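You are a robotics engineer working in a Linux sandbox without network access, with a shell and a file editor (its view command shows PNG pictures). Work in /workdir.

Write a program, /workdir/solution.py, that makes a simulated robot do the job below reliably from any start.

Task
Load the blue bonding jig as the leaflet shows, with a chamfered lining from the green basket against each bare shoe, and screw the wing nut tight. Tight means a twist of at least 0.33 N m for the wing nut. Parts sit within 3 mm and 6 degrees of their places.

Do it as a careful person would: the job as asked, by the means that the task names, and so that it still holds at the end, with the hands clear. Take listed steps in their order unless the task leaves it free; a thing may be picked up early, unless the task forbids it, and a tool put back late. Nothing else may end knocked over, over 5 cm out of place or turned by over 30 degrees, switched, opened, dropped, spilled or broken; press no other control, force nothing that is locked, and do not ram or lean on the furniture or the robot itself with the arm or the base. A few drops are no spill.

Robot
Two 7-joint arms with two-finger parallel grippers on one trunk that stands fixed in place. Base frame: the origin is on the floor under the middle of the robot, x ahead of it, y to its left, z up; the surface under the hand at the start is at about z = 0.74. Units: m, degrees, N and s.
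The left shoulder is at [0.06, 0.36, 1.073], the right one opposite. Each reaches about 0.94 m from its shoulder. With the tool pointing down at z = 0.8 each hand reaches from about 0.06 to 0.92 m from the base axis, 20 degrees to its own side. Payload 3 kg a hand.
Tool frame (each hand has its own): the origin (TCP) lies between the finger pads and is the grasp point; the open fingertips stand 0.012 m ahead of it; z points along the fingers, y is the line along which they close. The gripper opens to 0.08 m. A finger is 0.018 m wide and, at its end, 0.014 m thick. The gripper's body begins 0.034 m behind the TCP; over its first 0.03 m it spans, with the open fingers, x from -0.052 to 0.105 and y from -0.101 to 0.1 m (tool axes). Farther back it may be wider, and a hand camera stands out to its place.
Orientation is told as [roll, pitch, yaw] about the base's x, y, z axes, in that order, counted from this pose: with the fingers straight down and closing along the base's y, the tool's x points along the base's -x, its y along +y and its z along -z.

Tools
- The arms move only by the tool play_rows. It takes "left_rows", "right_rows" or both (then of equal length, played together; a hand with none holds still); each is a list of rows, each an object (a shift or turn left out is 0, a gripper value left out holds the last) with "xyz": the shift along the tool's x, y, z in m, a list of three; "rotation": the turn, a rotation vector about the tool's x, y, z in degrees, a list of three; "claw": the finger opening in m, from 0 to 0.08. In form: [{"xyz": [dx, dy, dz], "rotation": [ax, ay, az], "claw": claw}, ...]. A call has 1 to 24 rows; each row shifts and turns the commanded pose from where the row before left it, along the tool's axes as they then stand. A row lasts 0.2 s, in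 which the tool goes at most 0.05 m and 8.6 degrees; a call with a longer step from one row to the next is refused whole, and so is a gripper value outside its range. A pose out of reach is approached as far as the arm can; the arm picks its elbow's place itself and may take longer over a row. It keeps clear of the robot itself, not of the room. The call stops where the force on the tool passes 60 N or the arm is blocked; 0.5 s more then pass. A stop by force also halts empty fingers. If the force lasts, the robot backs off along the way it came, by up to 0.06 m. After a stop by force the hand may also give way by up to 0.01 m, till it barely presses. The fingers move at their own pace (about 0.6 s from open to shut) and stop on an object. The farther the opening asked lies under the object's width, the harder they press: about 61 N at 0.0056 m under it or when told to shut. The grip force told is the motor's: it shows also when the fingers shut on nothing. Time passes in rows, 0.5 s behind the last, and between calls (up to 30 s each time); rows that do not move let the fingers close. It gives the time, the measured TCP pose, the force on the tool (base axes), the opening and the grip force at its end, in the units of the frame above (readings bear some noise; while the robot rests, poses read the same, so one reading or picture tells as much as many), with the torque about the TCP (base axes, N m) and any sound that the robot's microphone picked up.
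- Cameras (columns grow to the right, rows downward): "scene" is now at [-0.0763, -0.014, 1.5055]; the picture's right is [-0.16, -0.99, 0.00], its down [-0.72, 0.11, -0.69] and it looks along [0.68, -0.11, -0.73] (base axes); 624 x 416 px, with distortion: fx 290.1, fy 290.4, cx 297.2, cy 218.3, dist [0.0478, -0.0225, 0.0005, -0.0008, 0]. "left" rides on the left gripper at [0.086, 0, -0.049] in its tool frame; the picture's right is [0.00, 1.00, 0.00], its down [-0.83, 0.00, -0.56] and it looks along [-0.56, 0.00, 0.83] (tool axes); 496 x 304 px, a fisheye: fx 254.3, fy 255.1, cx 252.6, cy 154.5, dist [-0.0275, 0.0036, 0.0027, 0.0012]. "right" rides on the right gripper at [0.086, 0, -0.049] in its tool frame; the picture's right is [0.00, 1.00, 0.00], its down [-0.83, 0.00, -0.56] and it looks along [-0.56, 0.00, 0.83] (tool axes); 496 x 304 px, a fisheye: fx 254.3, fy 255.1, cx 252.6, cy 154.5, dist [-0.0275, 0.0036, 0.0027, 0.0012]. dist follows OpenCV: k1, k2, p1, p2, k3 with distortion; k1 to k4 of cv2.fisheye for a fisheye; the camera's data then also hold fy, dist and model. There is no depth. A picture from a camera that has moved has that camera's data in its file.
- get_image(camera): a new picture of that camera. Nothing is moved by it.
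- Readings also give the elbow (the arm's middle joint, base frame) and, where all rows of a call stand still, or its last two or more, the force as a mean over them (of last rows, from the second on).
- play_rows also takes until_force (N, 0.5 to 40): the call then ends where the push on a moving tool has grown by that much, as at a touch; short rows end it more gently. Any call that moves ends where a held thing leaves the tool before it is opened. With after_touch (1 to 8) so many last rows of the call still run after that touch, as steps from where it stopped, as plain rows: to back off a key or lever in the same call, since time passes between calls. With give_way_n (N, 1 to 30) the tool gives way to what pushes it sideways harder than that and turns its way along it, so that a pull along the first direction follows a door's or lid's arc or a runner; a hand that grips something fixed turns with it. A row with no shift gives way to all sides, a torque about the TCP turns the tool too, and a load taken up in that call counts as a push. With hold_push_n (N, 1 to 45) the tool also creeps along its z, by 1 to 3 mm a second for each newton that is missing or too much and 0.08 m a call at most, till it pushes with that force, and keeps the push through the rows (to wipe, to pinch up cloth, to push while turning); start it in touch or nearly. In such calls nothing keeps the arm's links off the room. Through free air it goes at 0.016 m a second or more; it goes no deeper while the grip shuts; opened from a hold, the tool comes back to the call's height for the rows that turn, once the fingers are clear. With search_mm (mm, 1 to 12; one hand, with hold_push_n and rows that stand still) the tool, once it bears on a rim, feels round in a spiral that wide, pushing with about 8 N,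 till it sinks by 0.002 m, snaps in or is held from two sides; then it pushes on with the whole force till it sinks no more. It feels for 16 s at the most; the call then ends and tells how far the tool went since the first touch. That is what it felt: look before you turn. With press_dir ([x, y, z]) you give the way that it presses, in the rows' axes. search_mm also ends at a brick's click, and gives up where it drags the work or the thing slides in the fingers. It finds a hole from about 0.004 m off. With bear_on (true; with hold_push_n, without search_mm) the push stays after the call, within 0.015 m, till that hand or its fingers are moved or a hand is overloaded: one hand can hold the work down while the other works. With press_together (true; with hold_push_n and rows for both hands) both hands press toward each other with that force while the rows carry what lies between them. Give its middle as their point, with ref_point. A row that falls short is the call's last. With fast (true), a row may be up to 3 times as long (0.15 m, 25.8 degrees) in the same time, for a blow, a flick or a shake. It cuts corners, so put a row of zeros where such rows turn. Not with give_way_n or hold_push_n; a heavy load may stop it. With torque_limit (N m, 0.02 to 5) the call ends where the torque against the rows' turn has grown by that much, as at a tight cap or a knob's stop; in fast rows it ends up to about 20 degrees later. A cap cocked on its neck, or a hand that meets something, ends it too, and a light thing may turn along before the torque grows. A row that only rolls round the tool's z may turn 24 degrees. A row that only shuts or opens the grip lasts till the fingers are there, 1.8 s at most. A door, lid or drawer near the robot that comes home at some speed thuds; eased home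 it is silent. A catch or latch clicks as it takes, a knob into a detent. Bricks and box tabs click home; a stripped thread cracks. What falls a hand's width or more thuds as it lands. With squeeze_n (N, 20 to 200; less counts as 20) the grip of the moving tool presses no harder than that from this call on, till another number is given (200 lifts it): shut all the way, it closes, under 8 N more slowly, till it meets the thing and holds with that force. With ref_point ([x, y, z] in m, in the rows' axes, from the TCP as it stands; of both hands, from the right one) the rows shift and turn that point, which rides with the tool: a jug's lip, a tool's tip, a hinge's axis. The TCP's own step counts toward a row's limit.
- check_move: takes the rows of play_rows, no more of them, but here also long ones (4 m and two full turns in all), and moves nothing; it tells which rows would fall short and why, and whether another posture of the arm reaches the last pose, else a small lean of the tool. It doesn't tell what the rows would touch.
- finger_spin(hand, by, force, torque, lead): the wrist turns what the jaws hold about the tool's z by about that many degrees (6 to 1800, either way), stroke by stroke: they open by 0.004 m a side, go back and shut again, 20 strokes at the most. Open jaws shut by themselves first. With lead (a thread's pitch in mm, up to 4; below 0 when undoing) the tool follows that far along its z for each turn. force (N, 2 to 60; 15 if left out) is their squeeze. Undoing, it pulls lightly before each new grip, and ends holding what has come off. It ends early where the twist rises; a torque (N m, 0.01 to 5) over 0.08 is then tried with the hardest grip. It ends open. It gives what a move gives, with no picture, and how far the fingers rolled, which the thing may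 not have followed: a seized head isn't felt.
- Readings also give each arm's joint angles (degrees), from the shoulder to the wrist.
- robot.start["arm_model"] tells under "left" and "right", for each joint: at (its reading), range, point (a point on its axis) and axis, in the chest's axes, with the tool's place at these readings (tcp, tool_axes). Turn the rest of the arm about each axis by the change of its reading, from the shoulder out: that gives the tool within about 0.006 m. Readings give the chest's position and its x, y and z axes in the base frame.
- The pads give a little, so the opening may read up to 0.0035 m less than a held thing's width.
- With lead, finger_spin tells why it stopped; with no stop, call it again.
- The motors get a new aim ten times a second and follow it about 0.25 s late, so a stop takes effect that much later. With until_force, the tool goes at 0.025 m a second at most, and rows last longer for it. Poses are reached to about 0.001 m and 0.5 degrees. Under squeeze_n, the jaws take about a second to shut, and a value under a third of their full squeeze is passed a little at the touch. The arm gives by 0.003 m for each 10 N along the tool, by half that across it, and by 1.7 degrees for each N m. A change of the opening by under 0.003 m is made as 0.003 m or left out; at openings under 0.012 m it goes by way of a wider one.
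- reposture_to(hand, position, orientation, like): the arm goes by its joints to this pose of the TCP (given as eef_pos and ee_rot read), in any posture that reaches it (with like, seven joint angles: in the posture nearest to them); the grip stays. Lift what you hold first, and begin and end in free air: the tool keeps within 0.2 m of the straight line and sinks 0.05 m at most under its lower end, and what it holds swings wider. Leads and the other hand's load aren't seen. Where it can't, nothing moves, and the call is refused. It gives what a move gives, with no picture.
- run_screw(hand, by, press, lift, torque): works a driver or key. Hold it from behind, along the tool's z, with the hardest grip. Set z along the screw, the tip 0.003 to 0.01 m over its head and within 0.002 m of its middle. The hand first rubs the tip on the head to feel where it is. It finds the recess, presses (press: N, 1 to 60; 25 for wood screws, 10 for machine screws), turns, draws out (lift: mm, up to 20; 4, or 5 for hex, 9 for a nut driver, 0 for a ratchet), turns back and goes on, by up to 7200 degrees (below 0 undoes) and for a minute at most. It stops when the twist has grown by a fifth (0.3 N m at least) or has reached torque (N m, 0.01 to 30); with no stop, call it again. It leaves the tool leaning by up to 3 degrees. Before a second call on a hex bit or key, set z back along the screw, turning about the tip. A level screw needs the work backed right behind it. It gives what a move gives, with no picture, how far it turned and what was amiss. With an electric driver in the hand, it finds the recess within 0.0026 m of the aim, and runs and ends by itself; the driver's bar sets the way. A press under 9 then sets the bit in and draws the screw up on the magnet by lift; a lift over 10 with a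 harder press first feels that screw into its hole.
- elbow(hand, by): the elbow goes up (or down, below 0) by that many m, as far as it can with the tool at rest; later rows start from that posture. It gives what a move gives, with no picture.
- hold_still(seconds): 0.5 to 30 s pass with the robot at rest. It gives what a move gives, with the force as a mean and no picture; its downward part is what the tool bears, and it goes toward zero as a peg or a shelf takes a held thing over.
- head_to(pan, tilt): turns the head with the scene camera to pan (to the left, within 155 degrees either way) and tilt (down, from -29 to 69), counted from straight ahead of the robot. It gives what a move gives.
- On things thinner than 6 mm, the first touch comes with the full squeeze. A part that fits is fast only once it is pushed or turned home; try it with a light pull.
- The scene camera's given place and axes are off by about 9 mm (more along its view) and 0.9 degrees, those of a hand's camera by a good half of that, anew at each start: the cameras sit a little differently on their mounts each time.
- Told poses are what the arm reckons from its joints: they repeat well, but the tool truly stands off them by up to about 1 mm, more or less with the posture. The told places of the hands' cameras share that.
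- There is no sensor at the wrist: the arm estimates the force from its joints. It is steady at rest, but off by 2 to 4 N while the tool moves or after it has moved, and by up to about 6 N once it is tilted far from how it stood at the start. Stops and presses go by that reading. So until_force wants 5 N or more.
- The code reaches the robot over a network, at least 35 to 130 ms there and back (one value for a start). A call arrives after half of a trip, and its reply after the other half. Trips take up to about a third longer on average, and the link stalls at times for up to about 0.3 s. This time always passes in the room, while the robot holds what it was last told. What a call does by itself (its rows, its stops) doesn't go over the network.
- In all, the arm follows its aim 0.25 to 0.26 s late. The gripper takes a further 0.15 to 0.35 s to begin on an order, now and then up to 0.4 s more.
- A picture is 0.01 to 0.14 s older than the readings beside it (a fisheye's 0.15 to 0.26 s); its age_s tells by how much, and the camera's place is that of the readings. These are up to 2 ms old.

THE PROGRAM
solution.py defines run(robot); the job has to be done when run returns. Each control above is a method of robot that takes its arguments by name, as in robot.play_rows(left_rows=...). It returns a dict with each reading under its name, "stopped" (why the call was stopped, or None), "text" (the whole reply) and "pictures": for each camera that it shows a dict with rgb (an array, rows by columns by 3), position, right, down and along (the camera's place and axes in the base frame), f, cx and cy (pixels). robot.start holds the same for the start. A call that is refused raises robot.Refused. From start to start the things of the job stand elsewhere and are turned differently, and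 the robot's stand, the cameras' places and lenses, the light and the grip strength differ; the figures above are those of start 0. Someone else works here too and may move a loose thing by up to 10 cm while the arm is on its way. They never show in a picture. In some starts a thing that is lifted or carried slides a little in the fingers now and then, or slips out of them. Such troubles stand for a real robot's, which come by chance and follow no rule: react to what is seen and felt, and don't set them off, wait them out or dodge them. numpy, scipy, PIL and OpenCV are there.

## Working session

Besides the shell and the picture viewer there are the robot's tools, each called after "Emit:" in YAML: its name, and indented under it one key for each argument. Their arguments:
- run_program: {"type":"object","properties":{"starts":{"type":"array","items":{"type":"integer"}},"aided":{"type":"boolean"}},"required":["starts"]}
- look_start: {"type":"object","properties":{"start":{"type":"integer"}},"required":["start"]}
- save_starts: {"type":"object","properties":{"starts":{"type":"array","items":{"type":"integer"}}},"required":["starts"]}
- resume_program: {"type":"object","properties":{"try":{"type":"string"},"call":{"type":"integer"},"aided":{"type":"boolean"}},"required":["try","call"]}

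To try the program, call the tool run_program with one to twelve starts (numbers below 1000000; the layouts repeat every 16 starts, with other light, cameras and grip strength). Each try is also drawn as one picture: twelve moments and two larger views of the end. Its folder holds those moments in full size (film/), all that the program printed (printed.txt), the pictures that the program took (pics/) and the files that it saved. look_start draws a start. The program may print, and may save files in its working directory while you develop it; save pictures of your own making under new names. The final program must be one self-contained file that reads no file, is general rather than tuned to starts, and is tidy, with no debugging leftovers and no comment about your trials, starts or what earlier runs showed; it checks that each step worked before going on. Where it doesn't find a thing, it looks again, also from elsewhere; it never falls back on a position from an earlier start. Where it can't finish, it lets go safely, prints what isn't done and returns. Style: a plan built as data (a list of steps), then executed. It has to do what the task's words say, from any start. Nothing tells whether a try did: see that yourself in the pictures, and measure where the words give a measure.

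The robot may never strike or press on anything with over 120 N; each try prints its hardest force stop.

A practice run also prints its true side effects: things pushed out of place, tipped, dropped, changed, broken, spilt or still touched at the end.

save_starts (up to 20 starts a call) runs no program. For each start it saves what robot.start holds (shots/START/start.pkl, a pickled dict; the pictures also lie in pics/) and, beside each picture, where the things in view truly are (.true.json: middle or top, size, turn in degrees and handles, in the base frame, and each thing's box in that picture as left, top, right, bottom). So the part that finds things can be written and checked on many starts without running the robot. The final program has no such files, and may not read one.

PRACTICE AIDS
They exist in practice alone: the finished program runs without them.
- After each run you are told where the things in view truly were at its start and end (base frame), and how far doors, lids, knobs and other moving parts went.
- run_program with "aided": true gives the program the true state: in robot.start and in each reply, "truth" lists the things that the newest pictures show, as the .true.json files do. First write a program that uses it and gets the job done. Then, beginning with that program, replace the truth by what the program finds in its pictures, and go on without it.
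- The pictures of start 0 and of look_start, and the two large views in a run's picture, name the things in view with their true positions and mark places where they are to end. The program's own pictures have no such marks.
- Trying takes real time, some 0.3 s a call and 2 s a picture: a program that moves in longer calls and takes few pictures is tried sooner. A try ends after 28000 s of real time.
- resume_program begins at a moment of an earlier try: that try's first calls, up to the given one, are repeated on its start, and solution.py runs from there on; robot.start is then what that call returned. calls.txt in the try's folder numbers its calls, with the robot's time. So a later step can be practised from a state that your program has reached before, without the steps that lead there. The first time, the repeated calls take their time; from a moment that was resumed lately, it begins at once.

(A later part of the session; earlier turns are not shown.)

```bash
cd /workdir && cat dev/p4_find.py dev/p5_hand.py
```

```text
# ---------------------------------------------------------------- finding things

class Map:
    """A square of cells on the table, rows along the base's y and columns along its x."""

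    def __init__(self, centre, half, cell):
        self.cell = cell
        steps = np.arange(-round(half / cell), round(half / cell) + 1) * cell
        self.xy = np.stack(np.meshgrid(centre[0] + steps, centre[1] + steps), -1)

    def picture(self, view, height):
        """The view laid on a level plane, and where it shows that plane."""
        pixels = view.project(np.dstack([self.xy, np.full(self.xy.shape[:2], height)]))
        return view.sample(pixels, method=cv2.INTER_LINEAR), view.shows(pixels)

    def place(self, col_row):
        return self.xy[0, 0] + np.asarray(col_row, float) * self.cell


def tints(rgb, grey):
    """Brightness, yellowness (blue below 0) and redness (green below 0) against a grey, as logarithms."""
    r, g, b = np.moveaxis(np.log((np.maximum(rgb, 0) + 4) / (grey + 4)), -1, 0)
    return np.stack([(r + g + b) / 3, (r + g) / 2 - b, r - g], -1)


def has_hue(tint, hues):
    """Whether the yellowness and the redness lie within one of these pairs of ranges."""
    hue = tint[..., 1:]
    return np.any([np.all((low < hue) & (hue < high), -1) for low, high in map(np.transpose, hues)], 0)


def tinted_map(view, area, height):
    image, shown = area.picture(view, height)
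    image = cv2.GaussianBlur(image, (0, 0), 1.2)
    return tints(image, np.median(image[shown], 0) if shown.any() else 1.0) * shown[..., None]


def find_blue_plate(view, area, height):
    """The pose of the bluest square within a metre of the robot (its heading modulo 90 degrees), or None."""
    light, yellow, red = np.moveaxis(tinted_map(view, area, height), -1, 0)
    blue = np.clip(-yellow - red / 2 - np.abs(red) / 2, -0.1, 0.45).astype(np.float32)
    size = round(1.6 * PLATE * MM / area.cell)
    filled = cv2.blur(blue, (size, size))
    contrast = (filled - cv2.blur(blue, (2 * size, 2 * size))) * (np.linalg.norm(area.xy, axis=2) < 1)
    row, col = np.unravel_index(contrast.argmax(), filled.shape)
    if filled[row, col] < 0.1:
        return None
    mask = cv2.morphologyEx((blue > 0.55 * filled[row, col]).astype(np.uint8), cv2.MORPH_OPEN, np.ones((3, 3)))
    mask[np.linalg.norm(area.xy - area.xy[row, col], axis=2) > 0.13] = 0
    mask = cv2.morphologyEx(mask, cv2.MORPH_CLOSE, np.ones((size // 6, size // 6)))
    outlines = cv2.findContours(mask, cv2.RETR_EXTERNAL, cv2.CHAIN_APPROX_NONE)[0]
    if not outlines:
        return None
    middle, sides, angle = cv2.minAreaRect(max(outlines, key=cv2.contourArea))
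    if not all(0.12 < side * area.cell < 0.18 for side in sides):
        return None
    return shift(*area.place(middle), height) @ turn(z=wrap(angle, 90))


def find_boards(view, area, table, beyond):
    """Clouds of points for the white boards that lean back behind the work."""
    light, yellow, red = np.moveaxis(tinted_map(view, area, table), -1, 0)
    white = ((light > 0.5) & (np.abs(yellow) < 0.25) & (np.abs(red) < 0.17)).astype(np.uint8)
    white = cv2.morphologyEx(white, cv2.MORPH_OPEN, np.ones((7, 7)))
    white = cv2.morphologyEx(white, cv2.MORPH_CLOSE, np.ones((19, 19)))
    foot, clouds = view.pose[:2, 3], []
    for outline in cv2.findContours(white, cv2.RETR_EXTERNAL, cv2.CHAIN_APPROX_SIMPLE)[0]:
        hull = area.place(cv2.approxPolyDP(cv2.convexHull(outline), 3, True)[:, 0]) - foot
        if cv2.contourArea(outline) * area.cell ** 2 < 0.012 or np.linalg.norm(hull, axis=1).min() < beyond:
            continue
        bearings = np.arctan2(hull[:, 1], hull[:, 0])
        front = np.argmax(bearings - np.roll(bearings, -1))
        start, end = hull[front] + foot, hull[(front + 1) % len(hull)] + foot
        length = np.linalg.norm(end - start)
        run = (end - start) / length
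        back = np.array([-run[1], run[0]])
        clouds.append([[*(start + s * run + 0.42 * h * back), table + h]
                       for s in np.arange(-0.08, length + 0.08, 0.012) for h in np.arange(0, 0.28, 0.012)])
    return [np.array(cloud) for cloud in clouds]


def scan(view, area, shape, tint, height, yaws, count):
    """The upright poses at which the shape's outline from above, and its tint against the ground, best fit the view."""
    eye, body = shape.middle + 10 * UP, [(shape, np.eye(4))]
    points, tangents, _ = shape.edges(eye)
    keep = in_sight(points, eye, body) & (np.abs(tangents[:, 2]) < 0.9)
    points, tangents = points[keep], tangents[keep]
    flat = cKDTree(points[:, :2]).query_ball_point(points[:, :2], 0.7 * MM)
    keep = np.array([points[near, 2].max() < z + MM for near, z in zip(flat, points[:, 2])])
    points, tangents = points[keep], tangents[keep]
    across = 2 * MM * np.cross(UP, tangents) / np.linalg.norm(tangents[:, :2], axis=1)[:, None]
    below = lambda p: 1.0 * ~in_sight(p * [1, 1, 0] - MM * UP, eye, body)
    inward = below(points + across) - below(points - across)
    middle = np.r_[eye[:2], 0]
    points = points - middle
    reach = int((np.linalg.norm(points[:, :2], axis=1).max() + 2 * MM) / area.cell) + 2
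    layers = np.round((points[:, 2].max() - points[:, 2]) / (7 * MM))

    def correlate(image, places, weights):
        cols, rows = np.round(places[:, :2] / area.cell).astype(int).T + reach
        kernel = np.zeros((2 * reach + 1, 2 * reach + 1), np.float32)
        np.add.at(kernel, (rows, cols), weights)
        return cv2.filter2D(image.astype(np.float32), -1, kernel, borderType=cv2.BORDER_REPLICATE)

    outline, colour = np.zeros((2, len(yaws)) + area.xy.shape[:2], np.float32)
    for layer in np.unique(layers):
        these = layers == layer
        image, shown = area.picture(view, height + points[these, 2].mean())
        field = edge_field(image, 1.0) * cv2.erode(shown.astype(np.uint8), np.ones((7, 7)))[..., None]
        tinted = tints(image, 100.0) @ tint * shown
        for i, yaw in enumerate(yaws):
            at, side = carry(turn(z=yaw), points[these]), carry(turn(z=yaw), across[these])
            wanted = doubled_normal(carry(turn(z=yaw), tangents[these]))
            outline[i] += sum(correlate(field[..., k], at, wanted[:, k]) for k in (0, 1)) / len(points)
            colour[i] += correlate(tinted, np.r_[at + side, at - side],
                                   np.r_[inward[these], -inward[these]]) / np.abs(inward).sum()
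    scores = outline + np.minimum(colour, 1.0)
    best, found = scores.max(0), []
    for _ in range(count):
        at = np.unravel_index(best.argmax(), best.shape)
        turned = turn(z=yaws[scores[:, at[0], at[1]].argmax()])
        found.append(shift(*area.xy[at], height) @ turned @ shift(*-middle))
        aside = (area.xy - area.xy[at]) @ turned[:2, :2]
        best[np.linalg.norm(aside / np.where(np.ptp(points, axis=0)[:2] < 0.018, 0.009, 0.028), axis=2) < 1] = -9
    return found


class Space:
    """The room over a piece of the table, with the edges of a hue that views show there and no known body explains."""
    CELL, HALF, RISE, BORDER, WAYS = 0.002, 60, 33, 34, polar(1, np.arange(0, 360, 45))

    def __init__(self, views, centre, bodies, hues):
        self.views, self.centre, self.edges = views, centre, []
        side = np.arange(-self.HALF - self.BORDER, self.HALF + self.BORDER + 1)
        z, y, x = np.meshgrid(np.arange(self.RISE + self.BORDER), side, side, indexing="ij")
        self.cells = centre + self.CELL * np.stack([x, y, z], -1)
        known = np.zeros(z.shape, bool)
        at = self.index(np.vstack([carry(pose, shape.points) for shape, pose in bodies]))
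        known[tuple(at[np.all((at >= 0) & (at < z.shape), 1)].T)] = True
        unknown, inner = ~maximum_filter(known, 3), slice(self.BORDER, -self.BORDER)
        borne = (z <= maximum_filter((z * known).max(0), 25) + 8)[:self.RISE:2, inner, inner]
        self.borne = borne[borne.any((1, 2))]       # where a part's lowest point can be without hanging in the air
        for view in views:
            free = view.usable.copy()
            for shape, pose in view.fingers:
                cv2.fillConvexPoly(free, cv2.convexHull(view.project(carry(pose, shape.points)).astype(np.int32)), 0)
            hued = has_hue(tints(cv2.GaussianBlur(view.rgb, (0, 0), 1.0), view.neutral()), hues).astype(np.uint8)
            field = view.edges(2.0) * cv2.dilate(hued, np.ones((9, 9)))[..., None]
            if hues != GREY:
                field = (field + edge_field(np.dstack([20 * hued] * 3).astype(np.float32), 2.0)) / 2
            field *= cv2.erode(free, np.ones((9, 9)))[..., None]
            found = np.stack([view.sample(view.project(layer), field, cv2.INTER_LINEAR) for layer in self.cells])
            self.edges.append([(100 * found @ way * unknown).astype(np.int16) for way in self.WAYS])

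    def index(self, points):
        return np.round((points - self.cells[0, 0, 0]) / self.CELL).astype(int)[:, ::-1]

    def best_places(self, shape, pose, count):
        """Where a shape, turned as at a pose that stands on the origin, fits all the views best: scores and poses."""
        pose, high, wide = shift(*self.centre) @ pose, 2 * len(self.borne), 2 * self.HALF + 1
        scores, tried = np.zeros(self.borne.shape, np.int16), 1
        for view, edges in zip(self.views, self.edges):
            points, wanted = expected_edges(view, shape, pose, [], 100)
            tried += len(points)
            cells = self.index(points) - [0, self.HALF, self.HALF]
            for (z, y, x), way in zip(cells, np.argmax(wanted @ self.WAYS.T, 1)):
                scores += edges[way][z:z + high:2, y:y + wide, x:x + wide]
        scores *= self.borne
        for _ in range(count):
            z, y, x = np.unravel_index(scores.argmax(), scores.shape)
            yield scores.max() / tried, shift(*self.CELL * np.array([x - self.HALF, y - self.HALF, 2 * z])) @ pose
            scores[:, max(y - 6, 0):y + 7, max(x - 6, 0):x + 7] = 0


def colours(view, shape, pose, others):
    """The tints of a thing in a view, and those of the ground close round it, leaving out others of its shape."""
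    eye, cloud = view.pose[:3, 3], carry(pose, shape.cloud)
    floor = cloud[:, 2].min() - MM
    shadow = (eye + (cloud - eye) * ((floor - eye[2]) / (cloud[:, 2:] - eye[2])))[:, :2]
    low, high = shadow.min(0) - 6 * MM, shadow.max(0) + 6 * MM
    points = np.stack(np.meshgrid(*np.linspace(low, high, 45).T, floor), -1).reshape(-1, 3)
    points = points[view.shows(view.project(points)) & in_sight(points, eye, view.fingers)]
    covered = ~in_sight(points, eye, [(shape, pose)])
    free = in_sight(2 * points - eye, eye, [body for body in others if body[0] is shape])
    thing, ground = points[free & covered], points[free & ~covered]
    if min(len(thing), len(ground)) < 10 or len(thing) < 0.4 * covered.sum():
        return np.zeros((2, 3))
    return np.array([np.median(tints(view.sample(view.project(p)), view.neutral()), 0) for p in (thing, ground)])


def refine_in_all(views, shape, pose, others, spread, reaches):
    """Fit one thing in several views; spread is its freedom in the base's axes. Returns its pose and the matches."""
    middle = carry(pose, shape.middle)
    moved = lambda x: about(middle, nudge(x)) @ pose
    x, matches = fit_edges(lambda x: [(view, view.pose, shape, moved(x), [*others, *view.fingers]) for view in views],
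                           spread, reaches)
    return moved(x), matches


def refine(view, shape, pose, others, spread, reaches=(3, 2, 1.5)):
    pose, (match,) = refine_in_all([view], shape, pose, others, spread, reaches)
    return pose, match


def spot_jig(view, guess, others, quarters):
    """The support for the jig's pose as one view has it, and that pose."""
    found = []
    for quarter in quarters:
        poses = [guess @ shift(z=z * MM) @ turn(z=quarter + a) for z in range(-24, 25, 8) for a in (-3, 0, 3)]
        pose = best_shift([view], JIG, poses, grid(24, 24, 0, step=2), others, blur=2.0)[1]
        pose, match = refine(view, JIG, pose, others, [10, 10, 10, 2, 2, 3], (6, 4, 3, 2))
        found.append((match.support(), pose))
    return max(found, key=lambda f: f[0])


def calibrate(views, spotted):
    """From the jig spotted in several views and from the fingers: the camera's mount and the jig's pose."""
    seen = [inv(view.pose) @ pose for view, pose in zip(views, spotted)]

    def solve(anchor):
        gaps = lambda x: np.r_[anchor(nudge(x[:6])), np.ravel([
            as_six(inv(spotted[0] @ nudge(x[6:])) @ view.told @ nudge(x[:6]) @ pose) * [1, 1, 1, 2, 2, 2]
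            for view, pose in zip(views, seen)])]
        x = least_squares(gaps, np.zeros(12), loss="soft_l1", f_scale=0.5).x
        return nudge(x[:6]), spotted[0] @ nudge(x[6:])

    rough = solve(lambda mount: as_six(mount) / [20, 20, 30, 4, 4, 4])[0]
    x = fit_edges(lambda x: [(view, view.told @ rough, FINGER, view.tool @ nudge(x) @ inv(view.tool) @ finger, [])
                             for view in views for _, finger in view.fingers],
                  [1, 1, 2, 0.4, 0.4, 1], (8, 6, 4, 3, 2, 1.5))[0]
    camera = inv(views[0].tool) @ views[0].told
    return solve(lambda mount: as_six(camera @ mount @ inv(camera @ rough) @ nudge(x)) * [4, 4, 4, 1.5, 1.5, 4])


# ---------------------------------------------------------------- the hands

DOWN = turn(y=180)
FINGERTIP, OPEN = 12.0, 80.0
FINGER_BOXES = np.array([[(-9, 0, -4), (9, 14, 12)], [(-10, 6, -13), (10, 21, -4)],
                         [(-10.5, 11, -36), (10.5, 26, -13)]])
BODY_BOXES = MM * np.array([[(-19, -102, -116), (19, 102, -34)], [(-31, -80, -105), (31, 80, -70)],
                            [(-53, -18, -82), (-28, 18, -44)], [(72, -14, -84), (110, 14, -49)],
                            [(25, -6, -98), (80, 6, -68)], [(-50, -50, -280), (50, 90, -105)]])
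STRIDE, LOADED_STRIDE, NEAR_STRIDE, CREEP, SWING = 40.0, 25.0, 10.0, 1.7, 8.0
TOUCH, FIRM_TOUCH = 8.0, 12.0
UPPER_ARM, FOREARM, FOREARM_CRANK, WRIST_OFFSET, HAND_LENGTH = 0.327, 0.393, 12.0, 0.088, 0.207


class Trouble(Exception):
    """An attempt that has to be given up and made anew."""


class Hopeless(Trouble):
    """A trouble that no new attempt will mend."""


def tool_pose(point, yaw, pitch=0.0, roll=0.0):
    return shift(*point) @ turn(z=yaw) @ turn(y=pitch) @ turn(x=roll) @ DOWN


def raised(pose, by):
    return shift(z=by * MM) @ pose


def at_least(pose, height):
    return shift(z=max(height - pose[2, 3], 0)) @ pose


def yaw_of(pose):
    """The heading of a tool that points more or less down."""
    return np.degrees(np.arctan2(-pose[1, 0] - pose[0, 1], pose[1, 1] - pose[0, 0]))


def yaw_and_tilt(pose):
    """A tool's orientation as a heading and a tilt (rotation vector) from pointing down at that heading."""
    return yaw_of(pose), as_six(turn(z=-yaw_of(pose)) @ pose @ DOWN)[3:]


def hand_boxes(opening, narrowest=None):
    """Boxes (tool frame) round the hand, with the room that its fingers sweep between two openings."""
    finger = FINGER_BOXES + np.array([[0, opening if narrowest is None else narrowest, 0], [0, opening, 0]]) / 2
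    return np.concatenate([finger * MM, np.sort(finger * [MM, -MM, MM], 1), BODY_BOXES])


def lowest(pose, boxes):
    """The height of the boxes' lowest corner."""
    return pose[2, 3] + (boxes * pose[2, :3]).min(1).sum(1).min()


def gap(pose, boxes, points):
    """The least distance (mm, 40 at most) from the points to the boxes."""
    points = carry(inv(pose), points)
    points = points[np.all((points > boxes.min((0, 1)) - 0.04) & (points < boxes.max((0, 1)) + 0.04), 1)]
    beyond = np.maximum(np.maximum(boxes[:, :1] - points, points - boxes[:, 1:]), 0)
    return np.sqrt(np.einsum("bpk,bpk->bp", beyond, beyond).min(initial=0.04 ** 2)) / MM


def crowding(pose, boxes, clouds):
    """How close the boxes come to the clouds (points, margin); infinite inside a margin."""
    cost = 0.0
    for points, margin in clouds:
        spare = gap(pose, boxes, points) / margin - 1
        if spare < 0:
            return np.inf
        cost += 2 * np.exp(-1.5 * spare)
    return cost


def cheapest(options, extra):
    """Of the options (cost, item) the one that costs least together with extra(item); (inf, None) if none does."""
    best = np.inf, None
    for cost, item in sorted(options, key=lambda option: option[0]):
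        if cost >= best[0]:
            break
        cost += extra(item)
        if cost < best[0]:
            best = cost, item
    return best


class Hand:
    """One arm: its readings, the pose it was last told to take (aim), its camera and its moves."""

    def __init__(self, robot, side):
        self.robot, self.side, self.sign = robot, side, 1 if side == "left" else -1
        start = robot.start
        self.shoulder = np.add(start["chest position"], start["arm_model"][side]["point"][1])
        self.ranges = np.array(start["arm_model"][side]["range"])
        self.read(start)
        self.aim = self.pose
        self.camera = inv(self.pose) @ View(start["pictures"][side]).told
        self.mount, self.calibrated, self.calibrations = np.eye(4), False, 0
        self.park = tool_pose((0.30, 0.66 * self.sign, 1.08), 50 * self.sign)
        self.home, self.home_joints = tool_pose((0.5, 0.33 * self.sign, 1.1), 0), self.joints

    def read(self, reply):
        roll, pitch, yaw = reply[self.side + "_ee_rot"]
        self.pose = tool_pose(reply[self.side + "_eef_pos"], yaw, pitch, roll)
        self.opening = reply[self.side + "_grip_width"] / MM
        self.joints = list(reply[self.side + "_joint angles"])
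        self.force = np.array(reply[self.side + "_ft_force"]); self.moment = np.array(reply[self.side + "_moment"])  # print("DBG

    def posture(self, pose):
        """The distance from the shoulder to the wrist, and the angle by which the hand bends down from the forearm."""
        axis = pose[:3, 2]
        flange = pose[:3, 3] - HAND_LENGTH * axis - self.shoulder
        stretch = np.hypot(flange @ axis, np.linalg.norm(flange - (flange @ axis) * axis) - WRIST_OFFSET)
        away = np.linalg.norm(flange[:2])
        outward = np.arctan2(axis[:2] @ flange[:2] / away, -axis[2])
        to_wrist = np.arctan2(away - WRIST_OFFSET * np.cos(outward), WRIST_OFFSET * np.sin(outward) - flange[2])
        at_wrist = np.arccos(min((FOREARM ** 2 - UPPER_ARM ** 2 + stretch ** 2) / (2 * FOREARM * stretch), 1))
        return stretch, np.degrees(to_wrist - at_wrist - outward) - FOREARM_CRANK

    def bearing(self, point):
        return np.degrees(np.arctan2(point[1] - self.shoulder[1], point[0] - self.shoulder[0]))

    def twist(self, pose):
        """The tool's heading against the arm's, counted from the middle of the wrist's range."""
        return wrap(yaw_of(pose) - self.bearing(pose[:3, 3] - HAND_LENGTH * pose[:3, 2]) + 55 * self.sign)

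    def strain(self, pose, slack=0.0):
        """How awkward a pose is for this arm; infinite out of its reach or far from pointing down."""
        if pose[2, 2] > -0.55 + 0.01 * slack:
            return np.inf
        stretch, bend = self.posture(pose)
        twist, across = abs(self.twist(pose)), -self.sign * self.bearing(pose[:3, 3])
        if max(225 - stretch / MM, stretch / MM - 708, twist - 170, 2 * (across - 60), -24 - bend) > slack:
            return np.inf
        return (50 * max(stretch - 0.66, 0.28 - stretch, 0) + 0.15 * max(twist - 145, 0) + 0.004 * twist
                + 0.1 * max(across - 45, 0) + 0.12 * max(10 - bend, 0))

    def wound_up(self):
        """Whether the arm has left its usual posture or has a joint at its end."""
        shoulder = self.joints[0] + self.sign * self.bearing(self.pose[:3, 3])
        return (max(abs(shoulder) - 20, abs(self.joints[2]), abs(self.joints[4]) - 15) > 80
                or np.abs(self.ranges.T - self.joints).min() < 1.5)

    def reposture(self):
        self.read(self.robot.reposture_to(hand=self.side, position=self.home[:3, 3].tolist(), orientation=[0, 0, 0],
                                          like=self.home_joints))
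        self.aim = self.pose

    def path(self, start, goal, stride):
        """The poses, one a row, from start to goal; the heading goes round the way that the wrist allows."""
        (yaw, tilt), (end_yaw, end_tilt) = yaw_and_tilt(start), yaw_and_tilt(goal)
        swing, way = wrap(end_yaw - yaw), goal[:3, 3] - start[:3, 3]
        if abs(swing) > 10 or np.linalg.norm(way[:2]) > 0.05:
            free = self.twist(goal) - self.twist(start) + self.bearing(goal[:3, 3]) - self.bearing(start[:3, 3])
            swing += 360 * round((free - swing) / 360)
        turning = abs(swing) + np.linalg.norm(end_tilt - tilt)
        count = int(max(np.linalg.norm(way) / (stride * MM), turning / SWING)) + 1
        return [shift(*(start[:3, 3] + part * way)) @ turn(z=yaw + part * swing)
                @ turn(*(tilt + part * (end_tilt - tilt))) @ DOWN for part in np.arange(1, count + 1) / count]

    def play(self, poses, opening=None, **options):
        """Play the poses as rows, with one opening or one for each; returns why they were stopped, or None."""
        steps = list(zip(poses, np.broadcast_to(opening, len(poses))))
        for first in range(0, len(steps), 24):
            rows = []
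            for pose, claw in steps[first:first + 24]:
                step, self.aim = as_six(inv(self.aim) @ pose), pose
                rows.append({"xyz": (step[:3] * MM).tolist(), "rotation": step[3:].tolist()})
                if claw is not None:
                    rows[-1]["claw"] = float(np.clip(claw, 0, OPEN) * MM)
            reply = self.robot.play_rows(**{self.side + "_rows": rows}, **options)
            self.read(reply)
            if reply["stopped"]:
                self.aim = self.pose
                return reply["stopped"]
        off = as_six(inv(self.aim) @ self.pose)
        if np.linalg.norm(off[:3]) > 8 or np.linalg.norm(off[3:]) > 4:
            self.aim = self.pose
            return "the arm fell short"
        return None

    def move(self, *goals, stride=STRIDE, opening=None):
        """Go through free air by straight lines, coming to rest at each goal; the aim is kept from drifting off."""
        poses = [self.aim]
        for goal in goals:
            if np.abs(as_six(inv(poses[-1]) @ goal)).max() > 0.05:
                poses += self.path(poses[-1], goal, stride) + [goal]
        stopped = self.play(poses[1:] or poses, opening)
        if stopped:
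            raise Trouble(f"the {self.side} arm was held up: {stopped}")
        if len(poses) > 5:
            self.aim = self.aim @ nudge(0.6 * as_six(inv(self.aim) @ self.pose))

    def trim(self, goal, within=0.35):
        """Go to a goal close by, and take up what the arm's dead band leaves."""
        for gain in (1.0, 0.8, 0.8):
            off = as_six(inv(self.pose) @ goal)
            if np.hypot(*off[:2]) < within and abs(off[2]) < 2 * within and np.abs(off[3:]).max() < 1.2 * within:
                return
            self.move(self.aim @ nudge(gain * off), stride=NEAR_STRIDE)

    def lower(self, by, until=TOUCH):
        """Creep straight down; returns how much of the way (mm) is left where something was touched."""
        start, end = self.aim, self.pose[2, 3] - by * MM
        stopped = self.play(self.path(start, raised(start, -by), CREEP), until_force=until)
        if stopped and "row's line" in stopped:
            self.aim = raised(start, (self.pose[2, 3] - start[2, 3]) / MM)
        return (self.pose[2, 3] - end) / MM if stopped else 0.0

    def roll(self, by, step=23.0, lead=0.0, **options):
        """Turn clockwise about the fingers' axis, advancing by lead (mm) for each full turn."""
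        angles = np.linspace(0, by, int(abs(by) / step) + 2)[1:]
        return self.play([self.aim @ shift(z=lead * MM * a / 360) @ turn(z=a) for a in angles], **options)

    def grip(self, opening):
        self.play([self.aim], opening)

    def look(self):
        view = View(self.robot.get_image(camera=self.side)["pictures"][self.side], self.mount)
        view.tool = view.told @ inv(self.camera)
        view.fingers = [(FINGER, view.tool @ turn(z=side) @ shift(y=self.opening * MM / 2)) for side in (0, 180)]
        return view

    def looking_at(self, target, distance, yaw, pitch):
        """The tool's pose with the target straight before its camera."""
        pose = tool_pose((0, 0, 0), yaw, pitch)
        return shift(*(target - carry(pose @ self.camera @ self.mount, (0, 0, distance)))) @ pose
```

```bash
cd /workdir && cat dev/p6_kinds.py
```

```text
# ---------------------------------------------------------------- the parts and the plan

def slacks(leans=(0,), twists=(0,), offsets=(0,)):
    """Ways for a hand to stand off its grip, which the part takes up as the fingers shut: their costs and motions."""
    both_ways = lambda values: sorted({sign * value for value in values for sign in (1, -1)})
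    errors = np.array([(0, y, 0, a, 0, c) for a, c, y in itertools.product(*map(both_ways, (leans, twists, offsets)))])
    return 0.12 * np.abs(errors).sum(1), np.array([about(FINGERTIP * MM * UP, nudge(error)) for error in errors])


EXACT = slacks()


@dataclass(eq=False)
class Grip:
    """A hold on a part (mm)."""
    pose: np.ndarray                # the tool's pose in the part's frame
    width: float                    # the opening with the part between the pads
    opening: float                  # the opening before the grip
    cost: float
    slack: tuple

    @property
    def loose(self):
        return min(max(self.width + 7, 14), OPEN)

    def holds(self, opening):
        return max(self.width - 4, 0.8) < opening < self.width + 3


def from_above(place, yaws, width, opening, cost=0.0, pitches=(0, 8, -8, 16, -16, 24, 32), slack=EXACT):
    """Grips on an upright part, with the fingertips' lowest corner near a place."""
    tips = lambda pitch: (place + 6 * abs(np.sin(np.radians(pitch))) * UP) * MM
    return [Grip(tool_pose(tips(pitch), yaw, pitch) @ shift(z=-FINGERTIP * MM), width, opening,
                 cost + 0.1 * abs(pitch), slack) for yaw in yaws for pitch in pitches]


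def all_round(place, rotation, depth, width, opening, cost, slack=EXACT, asides=(0,)):
    """Grips from all sides of a line (the y axis after a rotation), with the fingertips reaching past it by depth."""
    frame = nudge([*place, *rotation])
    return [Grip(frame @ turn(z=yaw) @ turn(y=pitch) @ shift(aside * MM, 0, (depth - FINGERTIP) * MM),
                 width, opening, cost + abs(aside) / 4, slack)
            for yaw in (0, 180) for aside in asides for pitch in np.arange(0, 360, 7.5)]


@dataclass(eq=False)
class Kind:
    """A sort of part: how it looks, how it is gripped and how it is let go (mm, degrees)."""
    name: str
    shape: Shape
    period: int                     # it looks the same after this turn; 0 if it is round
    hues: list                      # the ranges of yellowness and redness of each of its colours
    tint: tuple                     # weights of the tints in which it stands out from the ground
    grips: tuple = ()               # holds with which it can be put on the jig
    other_grips: tuple = ()         # holds with which it can only be moved to a better place
    entry: float = 0.0              # the height over its seat at which it can first touch the jig
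    fall: float = 0.0               # the greatest height over its seat at which it may be let go
    floors: tuple = (0,)            # the heights over the table at which it is looked for
    lookalikes: tuple = ()          # changes of its pose after which it looks nearly the same
    perches: tuple = ()             # the turns with which it can be caught over its seat
    rests: tuple = ()               # the tilts at which it can lie after a fall, other than upright
    tilts: tuple = ()               # the tilts at which it is set down to right it, the better ones first

    def __post_init__(self):
        self.spins = np.array([turn(z=angle) for angle in range(0, 360, self.period or 15)])

    def spun(self, pose):
        """The poses at which it looks just as at this one."""
        return pose @ self.spins

    def headings(self, tilt, step):
        """A tilt, turned in steps about the vertical as far as that makes it look different."""
        return [turn(z=yaw) @ tilt for yaw in range(0, (self.period or 1) if abs(tilt[2, 2]) > 0.99 else 360, step)]

    def lying(self, turned):
        """Its pose after a turn, with its middle over the origin and its lowest point on the ground."""
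        return shift(*-carry(turned, self.shape.middle)[:2], -carry(turned, self.shape.points)[:, 2].min()) @ turned


@dataclass(eq=False)
class Part:
    kind: Kind
    pose: np.ndarray
    quality: float = 0.0
    tumbled: bool = False           # its height and tilt are not known from the floor that it stands on

    @property
    def middle(self):
        return carry(self.pose, self.kind.shape.middle)

    @property
    def body(self):
        return self.kind.shape, self.pose

    @property
    def cloud(self):
        return carry(self.pose, self.kind.shape.cloud)

    @property
    def freedom(self):
        """How far a fit may be expected to shift and turn it (base axes)."""
        spin = 4 if self.kind.period else 0.01
        return np.array([3, 3, 3, 4, 4, 4] if self.tumbled else [3, 3, 0.4, 0.01, 0.01, spin])

    def overlap(self, other):
        """The share of this part that, seen from above, lies on the other."""
        return np.mean(cKDTree(other.cloud[:, :2]).query(self.cloud[:, :2])[0] < 2 * MM)


GREY, BRASS = [((-0.2, 0.25), (-0.14, 0.17))], [((0.33, 1.9), (-0.03, 0.42))]
ORANGE, DARK_RED = [((0.18, 1.05), (0.04, 0.46))], [((0.04, 0.3), (0.14, 0.5))]
LEANS, BASKET_FLOOR = (0, 5, 10, 14, 18, 23), 3.0
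BY_THE_HUB, = from_above((0, 0, 3), [0], 20.3, 36, pitches=[0])
BY_THE_WINGS, = from_above((0, 0, 8), [90], 48.6, 62, 1, pitches=[0])


def shoes():
    low, high = (from_above((30.3, 0, z), (0, 180), 76, OPEN, cost) for z, cost in ((10.5, 0), (14.5, 1.5)))
    by_the_ends = [grip for depth in (6, 3, 0)
                   for grip in all_round((30.3, 0, 9.75), (0, 0, 0), depth, 76, OPEN, 4 - depth / 3)]
    by_the_faces = all_round((37.3, 0, 9.75), (90, 0, 0), 3, 19.5, 36, 2, slacks((0, 12)))
    across = [grip for angle in (0, 25, -25) for depth in (1, -4)
              for grip in all_round((*polar(37, angle), 9.75), (0, 0, angle + 90), depth, 23.4, 38, 3 - depth / 2,
                                    slacks((0, 12)))[::2]]
    return Kind("shoe", SHOE, 360, GREY, (0.2, 0, 0), low + high, by_the_ends + by_the_faces + across,
                entry=16.1, fall=9.5, lookalikes=[shift(z=SHOE_HEIGHT * MM) @ turn(x=180)],
                rests=[turn(y=90), turn(y=-90)],
                tilts=[turn(y=a) for a in (30, -30, 37.5, -37.5, 90, -90, 105, -105, 180)])


def by_the_wall(places, leans):
    """Grips on a lining's wall at these angles along it; those with its longer end before the camera cost less."""
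    return [grip for angle in places for yaw in (90, -90)
            for z, opening, cost in ((11, 22, 0), (11.5, 12.5, 1.5), (14.5, 10, 4))
            for grip in from_above((*polar(51.7, angle), z), [angle + yaw], 4.5, opening,
                                   cost + abs(angle) * (0.06 if angle * yaw > 0 else 0.14),
                                   (0, 6, 12, 18, -6, -12, 24), slacks(leans))]


def linings():
    ends, edgewise = (12, -12, 22, -22), (90, 0, 0)
    loosely_by_the_wall = from_above((51.7, 0, 11), (90, -90), 4.5, 70, 8, (6, 15, 24),
                                     slacks((0, 10, 18), (0, 20, 35), (0, 12, 22)))
    by_the_edges = all_round((51, 0, 9.6), edgewise, 4, 19.2, 32, 3, slacks(LEANS[:3]))
    loosely_by_the_edges = all_round((51, 0, 9.6), edgewise, 4, 19.2, OPEN, 8,
                                     slacks((0, 10, 16, 22), (0, 20, 35, 48), (0, 10, 18, 26)))
    squarely, askew = (32, 4, slacks(LEANS[:4])), (50, 8, slacks((0, 10, 16), (20, 35)))
    near_an_end = [grip for angle in (20, -20) for manner in (squarely, askew)
                   for grip in all_round((*polar(51, angle), 9.6), edgewise, 2, 19.2, *manner)]
    by_the_ends = [grip for depth in (6, 3)
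                   for grip in all_round((43, 0, 9.6), (0, 0, 0), depth, 58.8, 68, 5 - depth / 3, slacks(LEANS[:3]))]
    return Kind("lining", LINING, 360, ORANGE + DARK_RED, (0, 0.6, 1.4),
                by_the_wall([0], LEANS) + by_the_wall(ends, LEANS[:2]),
                by_the_wall(ends, LEANS[2:]) + loosely_by_the_wall + by_the_edges + loosely_by_the_edges + near_an_end
                + by_the_ends, entry=19.5, fall=11.5, floors=(BASKET_FLOOR,),
                lookalikes=[turn(z=along_arc) for along_arc in range(-18, 19) if abs(along_arc) > 1],
                perches=[turn(z=side * along_arc) @ turn(x=side * slope) for side in (1, -1)
                         for along_arc, slope in ((3, 4.5), (5, 7.5), (9, 7.5))],
                rests=[turn(y=90), turn(y=-90)],
                tilts=[turn(y=a) for a in (-15, 15, -22.5, 90)]
                + [turn(y=90) @ turn(z=a) for a in (75, -75, 90, -90, 97.5, -97.5, 180)])


def cones():
    leaning = from_above((0, 0, 18.5), [0], 29.5, 44, 1, slack=slacks([10]))
    by_the_flange = all_round((0, 0, 14.5), (0, 0, 0), 4, 57.4, 70, 2)
    return Kind("spreader cone", CONE, 0, GREY, (0, 0, 0), from_above((0, 0, 18.5), [0], 29.5, 44),
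                leaning + by_the_flange, entry=44.2, fall=20, rests=[turn(y=180)],
                tilts=[turn(y=a) for a in (30, 60, 82.5, 90, 95, 180)])


def washers():
    on_its_rest, on_the_table = from_above((0, 0, -4), [0], 29, 44), from_above((0, 0, 2.1), [0], 29, 44, 4)
    by_the_tips = [grip for z in (2.1, 2.8, 3.5, 4.2)
                   for grip in from_above((0, 0, z), [0], 29, 36, 3 * z, slack=slacks(LEANS[:3]))]
    return Kind("washer", WASHER, 0, GREY, (-0.2, -0.3, 0), on_its_rest + on_the_table, by_the_tips,
                entry=18.2, fall=9, floors=(12, 0))


def nuts():
    by_the_hub, by_a_wing = from_above((0, 0, 3), [0], 20.3, 36), from_above((19, 0, 15), (0, 180), 3.8, 18, 4)
    by_the_wings = [grip for y in (0, 4, -4) for grip in from_above((0, y, 8), [90], 48.6, 58, 1 + abs(y) / 2)]
    by_the_wing_tips = all_round((0, 0, 14), (0, 0, 90), 3.5, 48.6, 60, 4, slacks(LEANS[:2]), (0, 5, -5))
    by_the_faces = all_round((0, 0, 5.15), (90, 0, 0), -2, 10.3, 20, 6)
    return Kind("wing nut", NUT, 180, BRASS, (0, 1.2, 0), [BY_THE_HUB, BY_THE_WINGS],
                by_the_hub + by_a_wing + by_the_wings + by_the_wing_tips + by_the_faces, entry=14.2, fall=8,
                rests=[turn(y=a) @ turn(z=b) for a, b in ((125, 90), (90, 70), (90, 110))],
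                tilts=[turn(y=a) @ turn(z=90) for a in (15, 30, 38, 42, 46, 125, 110)])


SHOES, LININGS, CONES, WASHERS, NUTS = shoes(), linings(), cones(), washers(), nuts()
RINGS = Kind("clamp ring", RING, 0, GREY, (-0.4, 0, 0), from_above((0, 57.6, 4.5), (0, 180), 6.3, 24),
             entry=19.5, fall=18.5)
BASKETS = Kind("basket", BASKET, 180, [((-9, 9), (-9, 9))], (0, 0, 0))

CONE_SEAT, WASHER_SEAT, NUT_SEAT, THREAD_LENGTH, PITCH = 7.0, 33.3, 37.0, 10.0, 1.5
JAMMED, TIGHT = 0.5, 1.25           # N m as the arm reads it, which may be some 0.5 N m off
ROUND_THE_JIG = [turn(z=station) for station in STATIONS]
ON_THE_WASHER = [shift(z=NUT_SEAT * MM) @ turn(z=angle) for angle in range(0, 180, 15)]

PLAN = [
    ("find the jig", "get_bearings"),
    ("find the parts", "take_stock"),
    ("put the first shoe on its pins", "load", SHOES, ROUND_THE_JIG),
    ("put the second shoe on its pins", "load", SHOES, ROUND_THE_JIG),
    ("put the third shoe on its pins", "load", SHOES, ROUND_THE_JIG),
    ("lay the clamp ring round the shoes", "load", RINGS, [shift()]),
    ("stand the first lining between a shoe and the ring", "load", LININGS, ROUND_THE_JIG),
    ("stand the second lining between a shoe and the ring", "load", LININGS, ROUND_THE_JIG),
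    ("stand the third lining between a shoe and the ring", "load", LININGS, ROUND_THE_JIG),
    ("put the spreader cone on the stud", "load", CONES, [shift(z=CONE_SEAT * MM)]),
    ("put the washer on the cone", "load", WASHERS, [shift(z=WASHER_SEAT * MM)]),
    ("start the wing nut on its thread", "start_thread", NUTS, ON_THE_WASHER),
    ("screw the wing nut tight", "tighten"),
]
```

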